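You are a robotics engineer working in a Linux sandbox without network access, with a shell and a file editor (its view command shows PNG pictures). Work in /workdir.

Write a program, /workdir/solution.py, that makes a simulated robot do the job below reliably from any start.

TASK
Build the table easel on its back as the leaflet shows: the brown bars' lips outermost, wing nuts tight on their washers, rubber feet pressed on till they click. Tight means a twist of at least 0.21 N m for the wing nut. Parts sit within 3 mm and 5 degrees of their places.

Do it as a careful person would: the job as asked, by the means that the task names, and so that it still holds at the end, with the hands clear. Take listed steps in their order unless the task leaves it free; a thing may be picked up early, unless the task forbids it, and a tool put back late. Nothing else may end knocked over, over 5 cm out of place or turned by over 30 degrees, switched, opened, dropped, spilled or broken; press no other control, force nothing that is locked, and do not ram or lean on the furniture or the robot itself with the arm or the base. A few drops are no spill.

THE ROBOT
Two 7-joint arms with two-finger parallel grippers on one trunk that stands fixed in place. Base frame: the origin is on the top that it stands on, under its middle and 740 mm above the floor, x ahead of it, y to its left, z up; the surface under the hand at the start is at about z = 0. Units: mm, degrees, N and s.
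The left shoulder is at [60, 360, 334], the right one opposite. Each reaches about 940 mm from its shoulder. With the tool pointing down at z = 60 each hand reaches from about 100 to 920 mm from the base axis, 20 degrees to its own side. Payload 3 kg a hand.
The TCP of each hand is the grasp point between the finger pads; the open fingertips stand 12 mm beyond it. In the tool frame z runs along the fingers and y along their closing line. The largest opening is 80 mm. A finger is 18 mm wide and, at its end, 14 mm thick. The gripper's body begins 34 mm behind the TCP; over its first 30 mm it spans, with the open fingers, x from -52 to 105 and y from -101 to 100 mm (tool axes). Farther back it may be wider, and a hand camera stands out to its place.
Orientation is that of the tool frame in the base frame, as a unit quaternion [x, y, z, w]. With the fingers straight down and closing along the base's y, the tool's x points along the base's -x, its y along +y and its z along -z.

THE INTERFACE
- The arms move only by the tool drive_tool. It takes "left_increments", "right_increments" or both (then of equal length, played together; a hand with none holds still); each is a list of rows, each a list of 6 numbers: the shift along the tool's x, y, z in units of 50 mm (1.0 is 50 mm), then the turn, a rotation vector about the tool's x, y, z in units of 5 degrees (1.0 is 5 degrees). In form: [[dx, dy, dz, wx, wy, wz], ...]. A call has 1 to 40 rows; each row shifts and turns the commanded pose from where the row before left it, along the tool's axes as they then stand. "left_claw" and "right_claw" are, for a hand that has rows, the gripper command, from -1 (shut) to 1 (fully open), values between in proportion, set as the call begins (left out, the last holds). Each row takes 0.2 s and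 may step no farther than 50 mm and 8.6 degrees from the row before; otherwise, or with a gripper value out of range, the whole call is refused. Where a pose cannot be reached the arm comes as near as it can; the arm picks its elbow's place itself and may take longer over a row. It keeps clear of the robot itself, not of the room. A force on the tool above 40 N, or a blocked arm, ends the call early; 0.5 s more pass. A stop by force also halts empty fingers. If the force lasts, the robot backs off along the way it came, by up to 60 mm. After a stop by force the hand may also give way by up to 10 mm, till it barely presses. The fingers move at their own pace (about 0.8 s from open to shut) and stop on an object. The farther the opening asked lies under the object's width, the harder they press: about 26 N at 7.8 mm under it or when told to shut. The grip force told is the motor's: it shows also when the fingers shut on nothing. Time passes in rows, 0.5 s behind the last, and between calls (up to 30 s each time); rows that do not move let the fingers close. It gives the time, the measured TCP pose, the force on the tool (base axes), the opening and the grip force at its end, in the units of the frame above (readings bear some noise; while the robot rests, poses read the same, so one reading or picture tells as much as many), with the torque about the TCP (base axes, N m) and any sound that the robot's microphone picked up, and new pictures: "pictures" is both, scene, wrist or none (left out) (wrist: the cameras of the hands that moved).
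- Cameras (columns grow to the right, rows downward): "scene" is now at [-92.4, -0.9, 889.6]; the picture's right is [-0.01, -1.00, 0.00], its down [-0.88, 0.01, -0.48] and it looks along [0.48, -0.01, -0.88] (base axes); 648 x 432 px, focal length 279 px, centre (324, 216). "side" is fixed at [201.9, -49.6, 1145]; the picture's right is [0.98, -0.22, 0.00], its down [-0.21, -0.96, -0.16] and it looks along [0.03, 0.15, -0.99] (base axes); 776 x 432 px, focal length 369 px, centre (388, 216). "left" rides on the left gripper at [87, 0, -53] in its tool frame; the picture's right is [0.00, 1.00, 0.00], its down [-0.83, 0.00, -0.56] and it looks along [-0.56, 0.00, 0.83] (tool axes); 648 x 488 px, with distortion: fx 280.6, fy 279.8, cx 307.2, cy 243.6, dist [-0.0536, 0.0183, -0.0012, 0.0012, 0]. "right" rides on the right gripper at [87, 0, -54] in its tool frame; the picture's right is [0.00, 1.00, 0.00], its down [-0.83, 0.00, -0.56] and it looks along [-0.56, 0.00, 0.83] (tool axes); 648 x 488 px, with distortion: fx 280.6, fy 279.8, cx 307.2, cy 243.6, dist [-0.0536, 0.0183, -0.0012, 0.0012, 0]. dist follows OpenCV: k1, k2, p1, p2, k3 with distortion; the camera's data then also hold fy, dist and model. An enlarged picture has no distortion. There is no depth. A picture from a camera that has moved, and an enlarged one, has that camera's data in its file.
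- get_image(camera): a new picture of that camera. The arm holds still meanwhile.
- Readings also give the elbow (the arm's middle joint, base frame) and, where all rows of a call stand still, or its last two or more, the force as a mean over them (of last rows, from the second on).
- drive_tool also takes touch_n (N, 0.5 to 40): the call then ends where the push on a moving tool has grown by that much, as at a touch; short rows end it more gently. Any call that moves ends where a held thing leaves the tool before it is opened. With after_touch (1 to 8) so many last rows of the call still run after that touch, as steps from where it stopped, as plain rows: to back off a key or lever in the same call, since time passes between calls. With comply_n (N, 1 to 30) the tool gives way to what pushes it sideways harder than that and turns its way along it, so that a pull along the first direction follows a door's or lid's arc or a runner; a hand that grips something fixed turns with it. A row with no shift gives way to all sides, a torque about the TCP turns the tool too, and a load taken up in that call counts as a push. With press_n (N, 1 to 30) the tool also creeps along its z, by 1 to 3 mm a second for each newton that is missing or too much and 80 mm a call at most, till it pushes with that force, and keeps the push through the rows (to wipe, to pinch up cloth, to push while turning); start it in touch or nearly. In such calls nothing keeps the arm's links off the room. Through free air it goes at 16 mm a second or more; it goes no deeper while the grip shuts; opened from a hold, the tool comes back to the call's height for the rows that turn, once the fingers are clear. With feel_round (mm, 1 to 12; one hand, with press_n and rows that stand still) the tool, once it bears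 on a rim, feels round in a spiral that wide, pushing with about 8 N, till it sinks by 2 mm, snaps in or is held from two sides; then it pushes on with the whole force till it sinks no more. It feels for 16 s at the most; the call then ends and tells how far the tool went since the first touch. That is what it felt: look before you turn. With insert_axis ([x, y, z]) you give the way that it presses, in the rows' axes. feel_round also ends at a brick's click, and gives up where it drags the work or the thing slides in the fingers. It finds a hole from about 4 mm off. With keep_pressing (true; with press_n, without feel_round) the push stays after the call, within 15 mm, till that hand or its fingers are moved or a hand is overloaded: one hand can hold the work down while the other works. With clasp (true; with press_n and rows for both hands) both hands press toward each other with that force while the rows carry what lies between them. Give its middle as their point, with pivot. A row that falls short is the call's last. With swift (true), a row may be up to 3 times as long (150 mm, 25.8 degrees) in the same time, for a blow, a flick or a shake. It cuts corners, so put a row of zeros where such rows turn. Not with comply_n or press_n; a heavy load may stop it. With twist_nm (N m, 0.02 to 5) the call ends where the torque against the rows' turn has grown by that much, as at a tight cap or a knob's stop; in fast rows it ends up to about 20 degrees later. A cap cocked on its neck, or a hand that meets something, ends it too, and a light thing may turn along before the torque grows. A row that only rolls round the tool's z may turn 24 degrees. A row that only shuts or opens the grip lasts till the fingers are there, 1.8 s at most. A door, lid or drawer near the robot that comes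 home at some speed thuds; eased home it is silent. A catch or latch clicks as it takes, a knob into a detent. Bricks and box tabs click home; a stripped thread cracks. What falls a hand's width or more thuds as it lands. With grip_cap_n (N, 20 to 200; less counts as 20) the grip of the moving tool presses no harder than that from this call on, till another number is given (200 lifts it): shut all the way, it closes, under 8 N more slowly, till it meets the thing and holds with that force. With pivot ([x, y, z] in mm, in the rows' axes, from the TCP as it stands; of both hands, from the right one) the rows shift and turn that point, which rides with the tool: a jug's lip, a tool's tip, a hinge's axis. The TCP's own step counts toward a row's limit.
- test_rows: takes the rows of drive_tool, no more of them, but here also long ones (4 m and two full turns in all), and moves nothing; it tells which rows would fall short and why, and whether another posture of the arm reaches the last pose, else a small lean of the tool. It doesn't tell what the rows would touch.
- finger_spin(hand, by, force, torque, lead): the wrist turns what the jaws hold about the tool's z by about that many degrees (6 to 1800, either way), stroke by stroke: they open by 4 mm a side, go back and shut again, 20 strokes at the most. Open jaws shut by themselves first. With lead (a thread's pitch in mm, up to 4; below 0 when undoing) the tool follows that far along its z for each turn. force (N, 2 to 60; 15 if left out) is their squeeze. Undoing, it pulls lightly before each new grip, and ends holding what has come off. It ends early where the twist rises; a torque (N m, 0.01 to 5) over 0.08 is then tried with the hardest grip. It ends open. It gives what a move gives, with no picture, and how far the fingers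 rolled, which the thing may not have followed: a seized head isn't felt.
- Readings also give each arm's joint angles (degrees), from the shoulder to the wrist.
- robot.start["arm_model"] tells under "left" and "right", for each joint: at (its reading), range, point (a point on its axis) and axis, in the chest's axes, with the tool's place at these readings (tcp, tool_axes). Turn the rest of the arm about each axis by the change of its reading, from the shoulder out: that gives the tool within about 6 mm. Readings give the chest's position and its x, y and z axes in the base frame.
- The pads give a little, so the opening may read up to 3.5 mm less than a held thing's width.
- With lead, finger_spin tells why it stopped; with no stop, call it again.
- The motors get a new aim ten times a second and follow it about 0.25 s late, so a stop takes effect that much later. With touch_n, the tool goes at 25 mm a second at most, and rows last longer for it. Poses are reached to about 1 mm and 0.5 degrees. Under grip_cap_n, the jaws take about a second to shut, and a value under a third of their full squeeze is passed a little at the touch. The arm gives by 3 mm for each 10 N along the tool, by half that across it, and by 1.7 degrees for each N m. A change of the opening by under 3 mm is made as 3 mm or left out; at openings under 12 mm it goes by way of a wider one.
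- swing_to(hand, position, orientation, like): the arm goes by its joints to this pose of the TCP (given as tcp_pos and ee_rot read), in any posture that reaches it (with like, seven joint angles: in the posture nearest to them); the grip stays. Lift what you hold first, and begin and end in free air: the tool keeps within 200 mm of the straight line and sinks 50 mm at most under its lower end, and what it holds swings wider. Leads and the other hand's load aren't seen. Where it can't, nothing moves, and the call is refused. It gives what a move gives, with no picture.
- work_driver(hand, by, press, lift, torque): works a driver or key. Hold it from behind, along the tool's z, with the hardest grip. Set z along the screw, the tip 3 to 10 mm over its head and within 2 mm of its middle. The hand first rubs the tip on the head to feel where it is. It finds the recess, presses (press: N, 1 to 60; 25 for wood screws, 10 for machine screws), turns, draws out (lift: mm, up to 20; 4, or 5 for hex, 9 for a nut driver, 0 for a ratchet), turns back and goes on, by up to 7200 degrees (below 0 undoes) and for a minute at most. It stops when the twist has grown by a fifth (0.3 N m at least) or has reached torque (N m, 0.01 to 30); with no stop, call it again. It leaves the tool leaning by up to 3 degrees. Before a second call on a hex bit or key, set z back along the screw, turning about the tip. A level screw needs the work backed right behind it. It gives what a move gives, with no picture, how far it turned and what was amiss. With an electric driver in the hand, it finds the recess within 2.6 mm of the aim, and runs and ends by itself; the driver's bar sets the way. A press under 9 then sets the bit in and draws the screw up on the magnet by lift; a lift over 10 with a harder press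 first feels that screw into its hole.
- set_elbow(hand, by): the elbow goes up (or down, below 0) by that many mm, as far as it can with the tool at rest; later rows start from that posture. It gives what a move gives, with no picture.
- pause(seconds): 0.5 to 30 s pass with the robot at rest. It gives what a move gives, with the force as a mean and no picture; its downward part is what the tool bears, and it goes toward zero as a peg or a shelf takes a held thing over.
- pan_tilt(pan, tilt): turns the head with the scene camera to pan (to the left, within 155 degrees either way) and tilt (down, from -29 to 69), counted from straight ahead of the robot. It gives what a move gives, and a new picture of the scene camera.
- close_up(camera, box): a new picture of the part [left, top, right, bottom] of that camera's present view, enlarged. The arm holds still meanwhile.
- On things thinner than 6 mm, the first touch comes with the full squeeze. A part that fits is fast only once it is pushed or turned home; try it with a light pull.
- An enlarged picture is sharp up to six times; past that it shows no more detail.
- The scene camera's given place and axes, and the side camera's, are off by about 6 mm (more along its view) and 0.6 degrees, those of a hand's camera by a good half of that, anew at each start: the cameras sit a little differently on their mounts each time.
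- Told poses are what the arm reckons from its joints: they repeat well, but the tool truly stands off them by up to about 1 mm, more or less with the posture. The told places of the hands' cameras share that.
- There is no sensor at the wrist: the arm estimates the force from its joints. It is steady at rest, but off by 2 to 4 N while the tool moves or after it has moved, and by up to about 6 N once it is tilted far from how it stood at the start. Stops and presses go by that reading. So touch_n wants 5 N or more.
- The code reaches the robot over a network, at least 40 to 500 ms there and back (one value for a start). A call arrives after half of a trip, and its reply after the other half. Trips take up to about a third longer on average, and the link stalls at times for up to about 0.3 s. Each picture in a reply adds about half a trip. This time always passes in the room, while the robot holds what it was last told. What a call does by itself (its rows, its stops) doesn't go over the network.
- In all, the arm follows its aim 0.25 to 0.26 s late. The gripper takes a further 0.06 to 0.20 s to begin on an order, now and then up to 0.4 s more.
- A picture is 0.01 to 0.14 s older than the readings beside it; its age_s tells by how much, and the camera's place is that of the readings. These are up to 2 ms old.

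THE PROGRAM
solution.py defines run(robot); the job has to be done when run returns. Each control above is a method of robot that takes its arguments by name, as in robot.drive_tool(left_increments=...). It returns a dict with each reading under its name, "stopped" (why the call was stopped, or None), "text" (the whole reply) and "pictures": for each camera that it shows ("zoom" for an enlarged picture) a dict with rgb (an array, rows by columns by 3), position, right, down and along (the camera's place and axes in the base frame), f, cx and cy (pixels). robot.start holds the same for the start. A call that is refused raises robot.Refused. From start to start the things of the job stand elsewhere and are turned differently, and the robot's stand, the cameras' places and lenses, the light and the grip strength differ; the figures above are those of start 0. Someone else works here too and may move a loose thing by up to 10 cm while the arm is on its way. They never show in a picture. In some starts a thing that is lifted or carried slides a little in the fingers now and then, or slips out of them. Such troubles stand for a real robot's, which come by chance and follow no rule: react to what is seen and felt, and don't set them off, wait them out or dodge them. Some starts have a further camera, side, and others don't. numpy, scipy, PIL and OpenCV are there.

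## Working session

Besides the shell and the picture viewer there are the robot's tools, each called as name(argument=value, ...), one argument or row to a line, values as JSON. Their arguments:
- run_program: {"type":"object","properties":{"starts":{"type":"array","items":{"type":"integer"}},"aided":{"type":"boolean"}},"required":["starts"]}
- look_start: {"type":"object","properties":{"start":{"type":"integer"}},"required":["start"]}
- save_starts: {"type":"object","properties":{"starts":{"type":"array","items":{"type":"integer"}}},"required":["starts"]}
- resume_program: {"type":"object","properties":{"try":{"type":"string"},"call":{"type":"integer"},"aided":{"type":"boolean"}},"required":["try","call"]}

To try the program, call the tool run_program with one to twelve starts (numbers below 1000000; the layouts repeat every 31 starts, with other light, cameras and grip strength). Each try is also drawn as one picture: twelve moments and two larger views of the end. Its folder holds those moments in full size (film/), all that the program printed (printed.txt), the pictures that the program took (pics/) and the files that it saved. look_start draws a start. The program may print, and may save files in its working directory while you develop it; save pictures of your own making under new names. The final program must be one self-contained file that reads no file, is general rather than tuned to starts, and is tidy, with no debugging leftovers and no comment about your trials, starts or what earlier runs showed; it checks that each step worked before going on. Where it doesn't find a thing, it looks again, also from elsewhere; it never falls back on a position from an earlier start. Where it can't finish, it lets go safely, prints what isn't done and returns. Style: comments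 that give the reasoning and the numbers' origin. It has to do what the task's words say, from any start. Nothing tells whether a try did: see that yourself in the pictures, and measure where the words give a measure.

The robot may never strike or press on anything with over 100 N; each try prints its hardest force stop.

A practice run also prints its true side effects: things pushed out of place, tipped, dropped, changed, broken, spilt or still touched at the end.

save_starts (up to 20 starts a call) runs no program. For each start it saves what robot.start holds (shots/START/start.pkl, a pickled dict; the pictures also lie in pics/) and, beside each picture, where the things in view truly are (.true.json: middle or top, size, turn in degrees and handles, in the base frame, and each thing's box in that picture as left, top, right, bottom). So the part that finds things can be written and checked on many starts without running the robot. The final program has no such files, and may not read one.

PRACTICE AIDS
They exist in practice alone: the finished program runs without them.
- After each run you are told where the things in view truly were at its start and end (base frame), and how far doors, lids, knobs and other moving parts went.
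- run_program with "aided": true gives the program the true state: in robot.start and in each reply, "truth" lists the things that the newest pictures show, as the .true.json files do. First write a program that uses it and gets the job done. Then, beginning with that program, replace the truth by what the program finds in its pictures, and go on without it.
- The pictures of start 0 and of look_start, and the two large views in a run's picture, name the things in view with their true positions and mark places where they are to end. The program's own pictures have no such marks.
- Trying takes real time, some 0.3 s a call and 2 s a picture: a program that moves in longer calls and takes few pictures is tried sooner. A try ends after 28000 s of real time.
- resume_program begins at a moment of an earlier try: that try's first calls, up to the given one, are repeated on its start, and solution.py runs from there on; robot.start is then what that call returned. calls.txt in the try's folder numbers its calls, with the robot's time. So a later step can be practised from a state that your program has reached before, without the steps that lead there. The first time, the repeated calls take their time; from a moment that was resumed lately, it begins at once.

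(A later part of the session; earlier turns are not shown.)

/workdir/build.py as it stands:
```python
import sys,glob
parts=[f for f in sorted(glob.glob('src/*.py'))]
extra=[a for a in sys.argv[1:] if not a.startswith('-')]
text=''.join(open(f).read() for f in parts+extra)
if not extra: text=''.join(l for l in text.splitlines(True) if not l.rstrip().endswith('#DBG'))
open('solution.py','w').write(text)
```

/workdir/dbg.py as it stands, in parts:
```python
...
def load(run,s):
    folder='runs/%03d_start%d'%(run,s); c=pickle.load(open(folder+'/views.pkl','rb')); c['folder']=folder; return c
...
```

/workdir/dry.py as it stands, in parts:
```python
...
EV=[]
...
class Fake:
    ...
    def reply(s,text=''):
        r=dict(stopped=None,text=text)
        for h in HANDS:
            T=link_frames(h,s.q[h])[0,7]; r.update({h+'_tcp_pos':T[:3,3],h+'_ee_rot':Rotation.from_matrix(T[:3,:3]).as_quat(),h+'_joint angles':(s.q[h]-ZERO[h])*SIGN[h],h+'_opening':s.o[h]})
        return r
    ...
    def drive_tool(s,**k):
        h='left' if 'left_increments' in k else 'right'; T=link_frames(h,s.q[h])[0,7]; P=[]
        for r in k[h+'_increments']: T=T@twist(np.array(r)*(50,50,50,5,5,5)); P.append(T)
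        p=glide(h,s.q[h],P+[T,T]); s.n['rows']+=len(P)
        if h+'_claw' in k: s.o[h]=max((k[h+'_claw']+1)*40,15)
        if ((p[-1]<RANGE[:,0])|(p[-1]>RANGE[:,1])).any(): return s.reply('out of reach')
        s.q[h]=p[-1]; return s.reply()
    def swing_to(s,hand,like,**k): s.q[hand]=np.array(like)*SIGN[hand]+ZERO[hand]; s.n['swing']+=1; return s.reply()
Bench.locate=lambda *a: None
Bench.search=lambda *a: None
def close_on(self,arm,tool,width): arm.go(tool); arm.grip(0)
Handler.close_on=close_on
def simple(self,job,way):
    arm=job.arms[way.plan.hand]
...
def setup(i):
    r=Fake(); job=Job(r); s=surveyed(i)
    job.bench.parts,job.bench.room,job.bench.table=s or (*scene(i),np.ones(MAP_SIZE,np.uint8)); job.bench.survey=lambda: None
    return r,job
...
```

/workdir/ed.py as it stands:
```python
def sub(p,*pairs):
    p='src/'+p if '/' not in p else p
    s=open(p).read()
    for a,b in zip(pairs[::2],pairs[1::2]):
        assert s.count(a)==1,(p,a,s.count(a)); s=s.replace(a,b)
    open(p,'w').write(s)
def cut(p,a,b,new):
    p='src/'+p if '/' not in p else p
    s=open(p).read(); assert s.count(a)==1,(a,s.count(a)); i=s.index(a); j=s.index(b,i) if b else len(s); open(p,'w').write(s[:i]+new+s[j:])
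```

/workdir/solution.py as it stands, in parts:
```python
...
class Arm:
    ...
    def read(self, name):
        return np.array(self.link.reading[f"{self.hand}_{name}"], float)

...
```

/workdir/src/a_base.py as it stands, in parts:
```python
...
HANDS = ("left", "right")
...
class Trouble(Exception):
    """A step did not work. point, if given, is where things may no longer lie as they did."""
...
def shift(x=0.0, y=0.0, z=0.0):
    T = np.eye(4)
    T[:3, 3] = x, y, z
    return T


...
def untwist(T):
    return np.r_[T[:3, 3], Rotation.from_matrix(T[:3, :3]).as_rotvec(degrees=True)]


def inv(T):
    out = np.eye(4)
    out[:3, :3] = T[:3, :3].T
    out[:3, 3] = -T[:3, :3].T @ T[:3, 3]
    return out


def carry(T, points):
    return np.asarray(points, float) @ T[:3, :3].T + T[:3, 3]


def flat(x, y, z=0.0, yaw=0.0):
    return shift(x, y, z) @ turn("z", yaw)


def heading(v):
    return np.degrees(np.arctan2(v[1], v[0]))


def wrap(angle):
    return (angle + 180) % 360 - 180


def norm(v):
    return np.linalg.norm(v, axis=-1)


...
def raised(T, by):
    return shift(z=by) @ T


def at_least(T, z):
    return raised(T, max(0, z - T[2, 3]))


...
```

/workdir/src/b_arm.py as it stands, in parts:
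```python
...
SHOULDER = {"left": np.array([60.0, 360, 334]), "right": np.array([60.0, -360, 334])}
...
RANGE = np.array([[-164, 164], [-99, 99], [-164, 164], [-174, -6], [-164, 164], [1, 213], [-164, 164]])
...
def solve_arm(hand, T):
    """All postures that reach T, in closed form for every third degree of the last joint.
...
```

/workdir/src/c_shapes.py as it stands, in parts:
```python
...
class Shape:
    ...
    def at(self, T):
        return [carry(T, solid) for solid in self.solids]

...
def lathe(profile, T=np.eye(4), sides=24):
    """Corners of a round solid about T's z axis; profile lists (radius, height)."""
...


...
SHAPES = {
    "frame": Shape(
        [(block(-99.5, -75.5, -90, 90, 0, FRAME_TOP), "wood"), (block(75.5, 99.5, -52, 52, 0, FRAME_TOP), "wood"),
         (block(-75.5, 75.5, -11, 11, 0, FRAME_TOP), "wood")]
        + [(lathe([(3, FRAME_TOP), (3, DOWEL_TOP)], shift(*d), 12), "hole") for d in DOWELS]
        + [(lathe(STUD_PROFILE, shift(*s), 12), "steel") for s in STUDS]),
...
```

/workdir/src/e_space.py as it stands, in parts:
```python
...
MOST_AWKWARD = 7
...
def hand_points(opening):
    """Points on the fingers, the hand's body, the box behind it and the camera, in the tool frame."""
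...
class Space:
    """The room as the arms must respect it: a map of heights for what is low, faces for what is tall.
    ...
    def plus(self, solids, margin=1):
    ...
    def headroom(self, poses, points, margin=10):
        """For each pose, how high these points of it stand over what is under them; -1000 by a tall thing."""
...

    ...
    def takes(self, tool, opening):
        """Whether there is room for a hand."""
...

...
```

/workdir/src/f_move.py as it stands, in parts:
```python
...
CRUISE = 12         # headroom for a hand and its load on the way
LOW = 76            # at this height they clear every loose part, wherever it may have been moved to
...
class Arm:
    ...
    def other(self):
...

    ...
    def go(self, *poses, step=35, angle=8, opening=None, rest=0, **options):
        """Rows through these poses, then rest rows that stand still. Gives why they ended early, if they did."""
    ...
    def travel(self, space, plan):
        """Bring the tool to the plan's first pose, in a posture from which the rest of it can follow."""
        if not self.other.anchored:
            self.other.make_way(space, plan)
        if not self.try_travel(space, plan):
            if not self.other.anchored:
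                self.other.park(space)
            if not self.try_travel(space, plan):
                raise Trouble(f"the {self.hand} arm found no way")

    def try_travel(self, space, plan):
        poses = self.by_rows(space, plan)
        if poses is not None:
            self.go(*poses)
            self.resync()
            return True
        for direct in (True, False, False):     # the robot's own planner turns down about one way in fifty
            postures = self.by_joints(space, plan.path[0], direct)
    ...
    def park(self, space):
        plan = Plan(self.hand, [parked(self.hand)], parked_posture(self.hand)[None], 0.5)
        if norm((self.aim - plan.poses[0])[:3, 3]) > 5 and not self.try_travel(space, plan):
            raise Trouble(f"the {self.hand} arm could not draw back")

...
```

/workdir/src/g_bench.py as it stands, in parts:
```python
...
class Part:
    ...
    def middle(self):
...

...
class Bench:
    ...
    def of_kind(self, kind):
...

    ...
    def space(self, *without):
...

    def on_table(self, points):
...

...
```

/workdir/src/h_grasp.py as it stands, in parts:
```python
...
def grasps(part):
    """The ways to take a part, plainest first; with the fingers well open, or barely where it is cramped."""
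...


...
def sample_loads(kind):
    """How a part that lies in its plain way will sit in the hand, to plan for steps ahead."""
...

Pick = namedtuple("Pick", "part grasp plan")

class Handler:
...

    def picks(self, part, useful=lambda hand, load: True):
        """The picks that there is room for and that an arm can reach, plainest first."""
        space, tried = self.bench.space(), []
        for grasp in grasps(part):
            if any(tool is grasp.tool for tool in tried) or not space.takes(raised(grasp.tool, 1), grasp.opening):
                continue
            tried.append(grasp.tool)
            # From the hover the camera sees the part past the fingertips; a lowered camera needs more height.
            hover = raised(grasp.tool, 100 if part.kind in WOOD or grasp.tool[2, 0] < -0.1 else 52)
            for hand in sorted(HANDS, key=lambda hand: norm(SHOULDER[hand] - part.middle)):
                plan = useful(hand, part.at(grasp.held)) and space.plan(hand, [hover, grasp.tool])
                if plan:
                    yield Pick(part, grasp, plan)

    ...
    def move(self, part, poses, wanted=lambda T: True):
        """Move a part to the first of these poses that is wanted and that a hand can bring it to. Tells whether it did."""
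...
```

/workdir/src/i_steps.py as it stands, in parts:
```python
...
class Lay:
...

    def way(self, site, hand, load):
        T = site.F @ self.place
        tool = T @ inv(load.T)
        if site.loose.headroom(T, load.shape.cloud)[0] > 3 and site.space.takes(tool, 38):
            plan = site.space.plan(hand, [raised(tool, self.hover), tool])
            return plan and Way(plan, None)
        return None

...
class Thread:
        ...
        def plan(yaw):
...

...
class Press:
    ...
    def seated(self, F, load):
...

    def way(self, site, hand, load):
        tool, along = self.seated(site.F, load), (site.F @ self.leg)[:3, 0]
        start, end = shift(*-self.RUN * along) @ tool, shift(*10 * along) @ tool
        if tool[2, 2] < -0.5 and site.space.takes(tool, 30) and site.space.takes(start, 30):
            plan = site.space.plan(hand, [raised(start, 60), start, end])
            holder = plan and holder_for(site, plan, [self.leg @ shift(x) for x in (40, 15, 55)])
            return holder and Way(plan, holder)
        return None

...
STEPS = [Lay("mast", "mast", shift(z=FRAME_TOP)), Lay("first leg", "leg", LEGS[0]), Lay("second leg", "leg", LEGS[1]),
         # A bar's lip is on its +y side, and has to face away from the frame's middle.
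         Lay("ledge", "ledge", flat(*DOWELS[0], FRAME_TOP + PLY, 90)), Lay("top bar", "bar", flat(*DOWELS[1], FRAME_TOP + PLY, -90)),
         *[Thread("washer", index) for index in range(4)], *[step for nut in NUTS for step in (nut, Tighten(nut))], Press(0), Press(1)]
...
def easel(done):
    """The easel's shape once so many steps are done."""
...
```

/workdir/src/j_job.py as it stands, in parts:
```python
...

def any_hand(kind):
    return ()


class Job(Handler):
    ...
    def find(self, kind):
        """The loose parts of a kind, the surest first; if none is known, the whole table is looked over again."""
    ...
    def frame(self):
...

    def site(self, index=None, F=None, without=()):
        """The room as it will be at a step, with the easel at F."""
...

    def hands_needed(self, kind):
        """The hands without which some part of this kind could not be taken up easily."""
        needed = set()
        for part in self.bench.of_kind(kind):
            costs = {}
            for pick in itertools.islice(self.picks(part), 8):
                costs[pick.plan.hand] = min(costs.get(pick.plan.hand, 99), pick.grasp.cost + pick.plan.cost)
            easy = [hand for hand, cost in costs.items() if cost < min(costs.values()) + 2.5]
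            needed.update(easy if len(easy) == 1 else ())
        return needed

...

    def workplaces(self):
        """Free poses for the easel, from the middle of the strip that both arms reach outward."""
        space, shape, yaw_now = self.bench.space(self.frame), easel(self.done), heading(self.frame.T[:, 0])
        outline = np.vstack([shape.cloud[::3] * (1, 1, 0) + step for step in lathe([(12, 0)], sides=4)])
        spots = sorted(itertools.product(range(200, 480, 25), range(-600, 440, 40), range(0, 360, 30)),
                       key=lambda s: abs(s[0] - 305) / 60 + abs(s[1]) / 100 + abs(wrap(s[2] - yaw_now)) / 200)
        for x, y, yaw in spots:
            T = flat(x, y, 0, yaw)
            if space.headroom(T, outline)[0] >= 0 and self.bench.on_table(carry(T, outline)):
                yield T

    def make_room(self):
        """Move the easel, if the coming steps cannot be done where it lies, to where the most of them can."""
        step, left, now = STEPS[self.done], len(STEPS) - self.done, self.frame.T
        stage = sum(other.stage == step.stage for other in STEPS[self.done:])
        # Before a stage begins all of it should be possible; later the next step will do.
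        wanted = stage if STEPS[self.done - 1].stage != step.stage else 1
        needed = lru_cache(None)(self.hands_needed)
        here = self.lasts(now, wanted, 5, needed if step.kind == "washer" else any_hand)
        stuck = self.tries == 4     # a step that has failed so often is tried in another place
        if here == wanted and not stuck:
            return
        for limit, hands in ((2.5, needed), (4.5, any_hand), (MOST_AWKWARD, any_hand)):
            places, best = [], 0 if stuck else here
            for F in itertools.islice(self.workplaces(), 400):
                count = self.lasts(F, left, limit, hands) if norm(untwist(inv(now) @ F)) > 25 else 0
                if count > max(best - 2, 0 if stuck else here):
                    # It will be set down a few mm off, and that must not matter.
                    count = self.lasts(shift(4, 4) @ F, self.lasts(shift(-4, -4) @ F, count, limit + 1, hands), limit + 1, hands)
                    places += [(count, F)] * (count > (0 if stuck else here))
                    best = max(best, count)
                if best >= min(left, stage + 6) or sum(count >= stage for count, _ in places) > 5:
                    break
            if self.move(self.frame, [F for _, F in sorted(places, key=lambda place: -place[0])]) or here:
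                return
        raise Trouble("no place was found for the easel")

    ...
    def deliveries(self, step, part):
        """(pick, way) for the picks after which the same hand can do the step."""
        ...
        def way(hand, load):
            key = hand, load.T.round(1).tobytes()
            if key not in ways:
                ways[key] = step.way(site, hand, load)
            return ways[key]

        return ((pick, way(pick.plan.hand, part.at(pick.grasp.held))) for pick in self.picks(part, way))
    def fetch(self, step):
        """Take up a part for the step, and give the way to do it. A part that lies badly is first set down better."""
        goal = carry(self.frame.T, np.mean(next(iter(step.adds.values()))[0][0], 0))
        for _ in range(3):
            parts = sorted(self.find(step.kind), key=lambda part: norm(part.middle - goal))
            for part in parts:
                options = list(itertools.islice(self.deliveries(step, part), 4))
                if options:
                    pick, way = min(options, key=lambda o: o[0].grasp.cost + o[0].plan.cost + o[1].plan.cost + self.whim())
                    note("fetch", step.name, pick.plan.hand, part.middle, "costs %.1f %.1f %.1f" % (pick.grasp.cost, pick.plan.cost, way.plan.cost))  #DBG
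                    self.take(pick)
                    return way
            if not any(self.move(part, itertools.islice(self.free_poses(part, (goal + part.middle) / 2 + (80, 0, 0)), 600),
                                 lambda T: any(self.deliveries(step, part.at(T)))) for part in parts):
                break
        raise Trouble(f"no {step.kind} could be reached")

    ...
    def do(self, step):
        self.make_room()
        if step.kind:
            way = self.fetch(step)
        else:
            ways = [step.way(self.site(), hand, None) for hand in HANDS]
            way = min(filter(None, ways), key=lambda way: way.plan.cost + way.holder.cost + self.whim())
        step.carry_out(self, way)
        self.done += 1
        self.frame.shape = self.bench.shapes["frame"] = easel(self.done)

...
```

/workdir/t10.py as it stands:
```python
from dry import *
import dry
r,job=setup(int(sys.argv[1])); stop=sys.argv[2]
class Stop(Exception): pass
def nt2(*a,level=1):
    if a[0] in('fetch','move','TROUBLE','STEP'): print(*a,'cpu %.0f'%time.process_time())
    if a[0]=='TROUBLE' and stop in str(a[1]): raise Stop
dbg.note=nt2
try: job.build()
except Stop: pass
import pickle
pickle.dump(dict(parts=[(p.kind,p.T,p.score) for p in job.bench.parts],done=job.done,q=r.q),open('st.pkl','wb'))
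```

```bash
cd /workdir && cat > t11.py <<'E'
from dry import *
r,job=setup(int(sys.argv[1])); st=pickle.load(open('st.pkl','rb'))
job.done=st['done']; job.bench.parts=[Part(k,easel(job.done) if k=='frame' else SHAPES[k],T,s) for k,T,s in st['parts']]; r.q=st['q']
step=STEPS[job.done]
print(job.frame.T[:3,3],heading(job.frame.T[:,0]))
for part in job.bench.of_kind(step.kind):
    print(part.kind,part.middle.round(),part.score,len(list(job.picks(part))),len(list(job.deliveries(step,part))))
    sp=job.bench.space()
    for g in grasps(part)[:24]: print('   ',round(heading(g.tool[:,1])+90),round(np.degrees(np.arcsin(g.tool[2,0]))),g.opening,round(sp.headroom(raised(g.tool,1),hand_points(round(g.opening)))[0]))
E
python t11.py 0 | head -40
```

```text
[300.  80.   0.] 59.99999999999999
nut [379. -18.   9.] 0.8145126951900894 0 0
    266 0 28 -10
    86 0 28 -10
    266 0 21 -10
    86 0 21 -10
    266 20 28 -3
    266 -20 28 -24
    86 20 28 -24
    86 -20 28 -3
    266 20 21 -3
    266 -20 21 -16
    86 20 21 -16
    86 -20 21 -3
    266 36 28 -4
    266 -36 28 -29
    86 36 28 -29
    86 -36 28 -23
    266 36 21 -4
    266 -36 21 -25
    86 36 21 -25
    86 -36 21 -23
    266 54 28 -1000
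    86 54 28 -1000
    266 54 21 -1000
    86 54 21 -1000
```

```bash
cd /workdir && cat > /tmp/e.py <<'E'
from ed import *
cut('j_job.py','    def workplaces(self):','    def make_room', '''    def workplaces(self):
        """Free poses for the easel, from the middle of the strip that both arms reach outward."""
        space, shape, yaw_now = self.bench.space(self.frame), easel(self.done), heading(self.frame.T[:, 0])
        outline = np.vstack([shape.cloud[::3] * (1, 1, 0) + step for step in lathe([(12, 0)], sides=4)])
        spots = sorted(itertools.product(range(200, 480, 25), range(-600, 440, 40), range(0, 360, 30)),
                       key=lambda s: abs(s[0] - 305) / 60 + abs(s[1]) / 100 + abs(wrap(s[2] - yaw_now)) / 200)
        # The finished easel must leave room for a hand at each small part that still has to be taken up.
        middle = shift(350)
        finished = Space().plus(easel(len(STEPS)).at(middle), 6)
        tools = [[pick.grasp.tool for pick in itertools.islice(self.picks(part, space=space), 8)]
                 for part in self.bench.parts if part.kind in ("washer", "nut", "foot")]
        for x, y, yaw in spots:
            T = flat(x, y, 0, yaw)
            if (space.headroom(T, outline)[0] >= 0 and self.bench.on_table(carry(T, outline))
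                    and all(any(finished.takes(middle @ inv(T) @ raised(tool, 1), 30) for tool in some) for some in tools if some)):
                yield T

''')
sub('j_job.py','''    def make_room(self):
        """Move the easel, if the coming steps cannot be done where it lies, to where the most of them can."""''','''    def make_room(self, stuck):
        """Move the easel, if the work is stuck or cannot go on where it lies, to where the most steps can be done."""''',
'''        stuck = self.tries == 4     # a step that has failed so often is tried in another place
''','',
'''        self.make_room()
''','''        self.make_room(self.tries == 4)     # a step that has failed so often is tried in another place
''',
'''                                 lambda T: any(self.deliveries(step, part.at(T)))) for part in parts):
                break
''','''                                 lambda T: any(self.deliveries(step, part.at(T)))) for part in parts):
                self.make_room(True)
''',
'''        goal = carry(self.frame.T, np.mean(next(iter(step.adds.values()))[0][0], 0))
        for _ in range(3):
''','''        for _ in range(3):
            goal = carry(self.frame.T, np.mean(next(iter(step.adds.values()))[0][0], 0))
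''')
sub('h_grasp.py','''    def picks(self, part, useful=lambda hand, load: True):''','''    def picks(self, part, useful=lambda hand, load: True, space=None):''',
'''        space, tried = self.bench.space(), []
''','''        space, tried = space or self.bench.space(), []
''')
sub('f_move.py','''            if not self.other.anchored:
                self.other.park(space)
            if not self.try_travel(space, plan):
                raise Trouble(f"the {self.hand} arm found no way")
''','''            if not self.other.anchored:
                self.other.park(space)
            if not self.try_travel(space, plan) and not (self.ease(space) and self.try_travel(space, plan)):
                raise Trouble(f"the {self.hand} arm found no way")

    def ease(self, space):
        """Get out of a cramped or stretched posture, toward a reach of 400 mm. Tells whether there was room to."""
        out = (self.aim[:3, 3] - SHOULDER[self.hand]) * (1, 1, 0)
        T = shift(*out / norm(out) * np.clip(400 - norm(out), -60, 60)) @ at_least(self.aim, LOW + 30)
        if not space.takes(raised(T, -CRUISE), 80):
            return False
        with suppress(Trouble):     # as far as it gets will do
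            self.go(T, step=15)
        return True
''',
'''        if norm((self.aim - plan.poses[0])[:3, 3]) > 5 and not self.try_travel(space, plan):
            raise''','''        if norm((self.aim - plan.poses[0])[:3, 3]) < 5 or self.try_travel(space, plan):
            return
        if not (self.ease(space) and self.try_travel(space, plan)):
            raise''')
E
python /tmp/e.py && (timeout 500 python dry.py 0 > d0.txt & timeout 500 python dry.py 6 > d1.txt; wait; cat d0.txt d1.txt)
```

```text
0 done 17 no foot could be reached cpu 392 {'rows': 2390, 'swing': 23} [frame r 275,40,59] l l l r r l l l r! [frame l 300,160,59] r r r r [frame l 325,80,59] r l r l [frame l 275,80,-90] [frame r 300,160,-90] [frame r 275,80,-90] [frame r 300,160,-90] <no foot could be reached> [frame r 275,80,-90] [frame r 300,160,-90] [frame r 275,80,-90] <no foot could be reached> [frame r 300,160,-90] [frame r 275,80,-90] [frame r 300,160,-90] <no foot could be reached> [frame r 275,80,-90] [frame r 300,160,-90] [frame r 275,80,-90] <no foot could be reached> [frame r 300,160,-90] [frame r 275,80,-90] [frame r 300,160,-90] [frame r 275,80,-90] <no foot could be reached> [frame r 300,160,-90] [frame r 275,80,-90] [frame r 300,160,-90] <no foot could be reached> [frame r 275,80,-90] [frame r 300,160,-90] [frame r 275,80,-90] <no foot could be reached> [frame r 300,160,-90] [frame r 275,80,-90] [frame r 300,160,-90] <no foot could be reached>
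While standing back, the right arm found no way.
While standing back, the right arm could not draw back.
6 done 7 the right arm found no way cpu 30 {'rows': 776, 'swing': 19} [frame r 225,80,-90] l l l r l [frame r 200,120,150] l l [frame r 250,160,-90] r! <the right arm fell short or met something> <the right arm found no way> <the right arm found no way> <the right arm found no way> <the right arm found no way> <the right arm found no way> <the right arm found no way> <the right arm found no way>
```

```bash
cd /workdir && sed -i "s/if a\[0\]=='TROUBLE' and stop in str(a\[1\]): raise Stop/if a[0] in('TROUBLE','STEP') and stop in str(a[1]): raise Stop/" t10.py && python t10.py 0 'foot 1' | tail -2 && cat > t11.py <<'E'
from dry import *
r,job=setup(int(sys.argv[1])); st=pickle.load(open('st.pkl','rb'))
job.done=st['done']; job.bench.parts=[Part(k,easel(job.done) if k=='frame' else SHAPES[k],T,s) for k,T,s in st['parts']]; r.q=st['q']
step=STEPS[job.done]
job.frame.T=flat(275,80,0,-90)
print(job.frame.T[:3,3],heading(job.frame.T[:,0]))
for part in job.bench.of_kind(step.kind):
    P=list(job.picks(part))
    print(part.kind,part.middle.round(),part.score,len(P),len(list(job.deliveries(step,part))))
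    print([(p.plan.hand[0],round(heading(p.grasp.tool[:,1])+90),round(np.degrees(np.arcsin(p.grasp.tool[2,0]))),round(float(p.plan.cost),1)) for p in P if abs(p.grasp.tool[2,0])>.5])
for h in HANDS:
  for l in sample_loads('foot'): print(h,bool(step.way(job.site(),h,l)),untwist(l.T).round())
E
python t11.py 0
```

```text
STEP tightening nut 4 cpu 23
STEP foot 1 cpu 23
[275.  80.   0.] -90.0
foot [308. 609.   9.] 0.716403577864791 4 2
[('l', 177, 36, 0.2)]
foot [188. -60.  10.] 0.96355339884758 42 0
[('r', 0, 36, 2.6), ('l', 30, 36, 0.9), ('r', 90, 36, 5.4), ('l', 90, 36, 0.3), ('r', 120, 36, 6.2), ('l', 120, 36, 0.3), ('l', 210, -36, 5.0), ('r', 270, -36, 5.4), ('r', 90, 54, 6.4)]
foot [  99. -180.   10.] 0.9500460649530094 26 0
[('l', 30, -36, 1.5), ('r', 60, -36, 2.5), ('l', 60, -36, 1.1), ('r', 90, -36, 2.4), ('l', 90, -36, 5.1), ('l', 180, 36, 0.6), ('r', 210, 36, 4.9), ('l', 210, 36, 1.2), ('r', 240, 36, 1.8), ('l', 240, 36, 1.3), ('r', 270, 36, 1.7), ('l', 270, 36, 5.1), ('r', 180, 54, 1.1), ('r', 210, 54, 0.3), ('r', 240, 54, 0.3)]
left False [  11.   -0.   16.   -0. -144.   -0.]
left True [-13.  -0.  15.   0. 126.   0.]
right False [  11.   -0.   16.   -0. -144.   -0.]
right False [-13.  -0.  15.   0. 126.   0.]
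```

```bash
cd /workdir && cat > /tmp/e.py <<'E'
from ed import *
cut('j_job.py','    def hands_needed(self, kind):','    def workplaces', '''    def offers(self, kind):
        """For each loose part of a kind, the plainest ways in which it can sit in a hand, as (hand, load)."""
        step, space, found = next(step for step in STEPS if step.kind == kind), self.bench.space(self.frame), []
        for part in self.find(kind) if self.bench.of_kind(kind) else ():
            picks = {}
            for pick in self.picks(part, lambda hand, load: step.suits(load) and label(hand, load) not in picks, space):
                picks[label(pick.plan.hand, part.at(pick.grasp.held))] = pick
                if len(picks) == 5:
                    break
            found.append([(pick.plan.hand, part.at(pick.grasp.held)) for pick in picks.values()
                          if pick.cost < min(pick.cost for pick in picks.values()) + 2.5] or plain_offers(kind)[0])
        return found or plain_offers(kind)

    def lasts(self, F, most, limit, offers, quorum):
        """How many of the coming steps, up to most, can be done with the easel at F and no more awkwardly than limit.

        quorum is all or any: with which of the parts that are on offer a step has to be possible.
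        """
        def able(hand, load):
            if label(hand, load) not in known:
                way = step.way(site, hand, load)
                known[label(hand, load)] = way and max(plan.cost for plan in way if plan) < limit
            return known[label(hand, load)]

        for count, step in enumerate(STEPS[self.done:self.done + most]):
            site, known = self.site(self.done + count, F), {}
            if not quorum(any(itertools.starmap(able, offer)) for offer in offers(step.kind)):
                return count
        return most

''')
cut('j_job.py','        needed = lru_cache(None)(self.hands_needed)','        raise Trouble("no place was found','''        offers = lru_cache(None)(self.offers)
        here = self.lasts(now, wanted, 5, offers, all if step.kind == "washer" else any)
        if here == wanted and not stuck:
            return
        least = 0 if stuck else here
        for limit, *terms in ((2.5, offers, all), (4.5, offers, any), (MOST_AWKWARD, offers, any), (MOST_AWKWARD, plain_offers, any)):
            places, best = [], least
            for F in itertools.islice(self.workplaces(), 400):
                count = self.lasts(F, left, limit, *terms) if norm(untwist(inv(now) @ F)) > 25 else 0
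                if count > max(best - 2, least):
                    # It will be set down a few mm off, and that must not matter.
                    for off in (4, -4):
                        count = self.lasts(shift(off, off) @ F, count, limit + 1, *terms)
                    places += [(count, F)] * (count > least)
                    best = max(best, count)
                if best >= min(left, stage + 6) or sum(count >= stage for count, _ in places) > 5:
                    break
            if self.move(self.frame, [F for _, F in sorted(places, key=lambda place: -place[0])]) or here:
                return
''')
sub('j_job.py','''def any_hand(kind):
    return ()
''','''def label(hand, load):
    """A key that is the same where a part sits alike in the same hand."""
    return hand, None if load is None else (load.T.round(1) + 0.0).tobytes()


def plain_offers(kind):
    """As Job.offers, for a part that has first been set down where it is easily taken."""
    return [list(itertools.product(HANDS, sample_loads(kind)))]
''','''            key = hand, load.T.round(1).tobytes()
            if key not in ways:
                ways[key] = step.way(site, hand, load)
            return ways[key]
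''','''            if label(hand, load) not in ways:
                ways[label(hand, load)] = step.way(site, hand, load)
            return ways[label(hand, load)]
''','o[0].grasp.cost + o[0].plan.cost + o[1]','o[0].cost + o[1]')
sub('h_grasp.py','Pick = namedtuple("Pick", "part grasp plan")','Pick = namedtuple("Pick", "part grasp plan cost")','yield Pick(part, grasp, plan)','yield Pick(part, grasp, plan, grasp.cost + plan.cost)')
sub('i_steps.py','''    def way(self, site, hand, load):
        T = site.F @ self.place
''','''    def suits(self, load):
        return True

    def way(self, site, hand, load):
        T = site.F @ self.place
''','''    def way(self, site, hand, load):
        def plan(yaw):
''','''    def suits(self, load):
        """Whether the part can stand upright with the hand tilted by no more than 60 degrees."""
        return load.T[2, 2] < -0.5

    def way(self, site, hand, load):
        def plan(yaw):
''','''    def way(self, site, hand, load):
        tool, along = self.seated''','''    def suits(self, load):
        """Whether the foot can lie level with the hand tilted by no more than 60 degrees."""
        return self.seated(np.eye(4), load)[2, 2] < -0.5

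    def way(self, site, hand, load):
        tool, along = self.seated''','if tool[2, 2] < -0.5 and site','if self.suits(load) and site')
sub('./dry.py','''        if ((p[-1]<RANGE[:,0])|(p[-1]>RANGE[:,1])).any(): return s.reply('out of reach')
''','''        if ((p[-1]<RANGE[:,0])|(p[-1]>RANGE[:,1])).any():
            EV.append(('TROUBLE','limit %s %s'%(s.q[h].round(),p[-2].round()))); q=s.q[h]
            for B in P:
                Q=solve_arm(h,B)
                if not len(Q) or abs(Q-q).max(1).min()>40: s.q[h]=q; return s.reply('out of reach')
                q=Q[abs(Q-q).max(1).argmin()]
            p=[q]
''')
E
python /tmp/e.py && (timeout 500 python dry.py 0 > d0.txt & timeout 500 python dry.py 6 > d1.txt; wait; cat d0.txt d1.txt)
```

```text
0 done 19 None cpu 39 {'rows': 1806, 'swing': 26} [frame r 275,40,59] l l l r r l l l r! [frame l 300,160,59] r r r r [frame l 300,120,29] r l r l [frame l 300,80,119] r! [frame l 275,80,90] r
```

```bash
cd /workdir && timeout 150 python -u t10.py 6 'xxx' | cut -c1-200 | tail -32
```

```text
fetch washer 3 right [ 191.56 -194.78   17.02] costs 0.0 5.6 0.8 cpu 18
STEP washer 4 cpu 18
move frame right [250. 160.   0.] 59.99999999999999 cpu 21
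fetch washer 4 left [ 191.43 -247.     17.02] costs 1.5 0.3 0.0 cpu 21
STEP nut 1 cpu 21
move frame right [300. 360.   0.] -90.00000000000001 cpu 34
fetch nut 1 left [308.57  16.63   8.85] costs 0.0 0.2 1.2 cpu 34
STEP tightening nut 1 cpu 35
STEP nut 2 cpu 35
move frame right [225. 160.   0.] 59.99999999999999 cpu 51
fetch nut 2 left [ 261.94 -366.11    8.85] costs 0.0 1.5 0.2 cpu 51
TROUBLE the left arm found no way cpu 53
STEP nut 2 cpu 53
fetch nut 2 left [ 261.94 -366.11    8.85] costs 0.0 1.5 0.2 cpu 53
TROUBLE the left arm found no way cpu 55
STEP nut 2 cpu 55
fetch nut 2 left [ 261.94 -366.11    8.85] costs 0.0 1.5 0.2 cpu 55
TROUBLE the left arm found no way cpu 56
STEP nut 2 cpu 56
fetch nut 2 left [ 261.94 -366.11    8.85] costs 0.0 1.5 0.2 cpu 57
TROUBLE the left arm found no way cpu 58
STEP nut 2 cpu 58
move frame right [300. 320.   0.] 59.99999999999999 cpu 70
fetch nut 2 left [ 261.94 -366.11    8.85] costs 2.0 2.1 0.1 cpu 70
STEP tightening nut 2 cpu 70
STEP nut 3 cpu 71
move frame right [275. 280.   0.] -90.00000000000001 cpu 85
move frame right [200. 200.   0.] -149.99999999999997 cpu 103
move frame right [275. 280.   0.] -90.00000000000001 cpu 121
move frame right [200. 200.   0.] -149.99999999999997 cpu 141
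TROUBLE no nut could be reached cpu 141
STEP nut 3 cpu 141
```

```bash
cd /workdir && python build.py ex/log.py && python -c "import ast;ast.parse(open('solution.py').read())"
```

```text
(no output)
```

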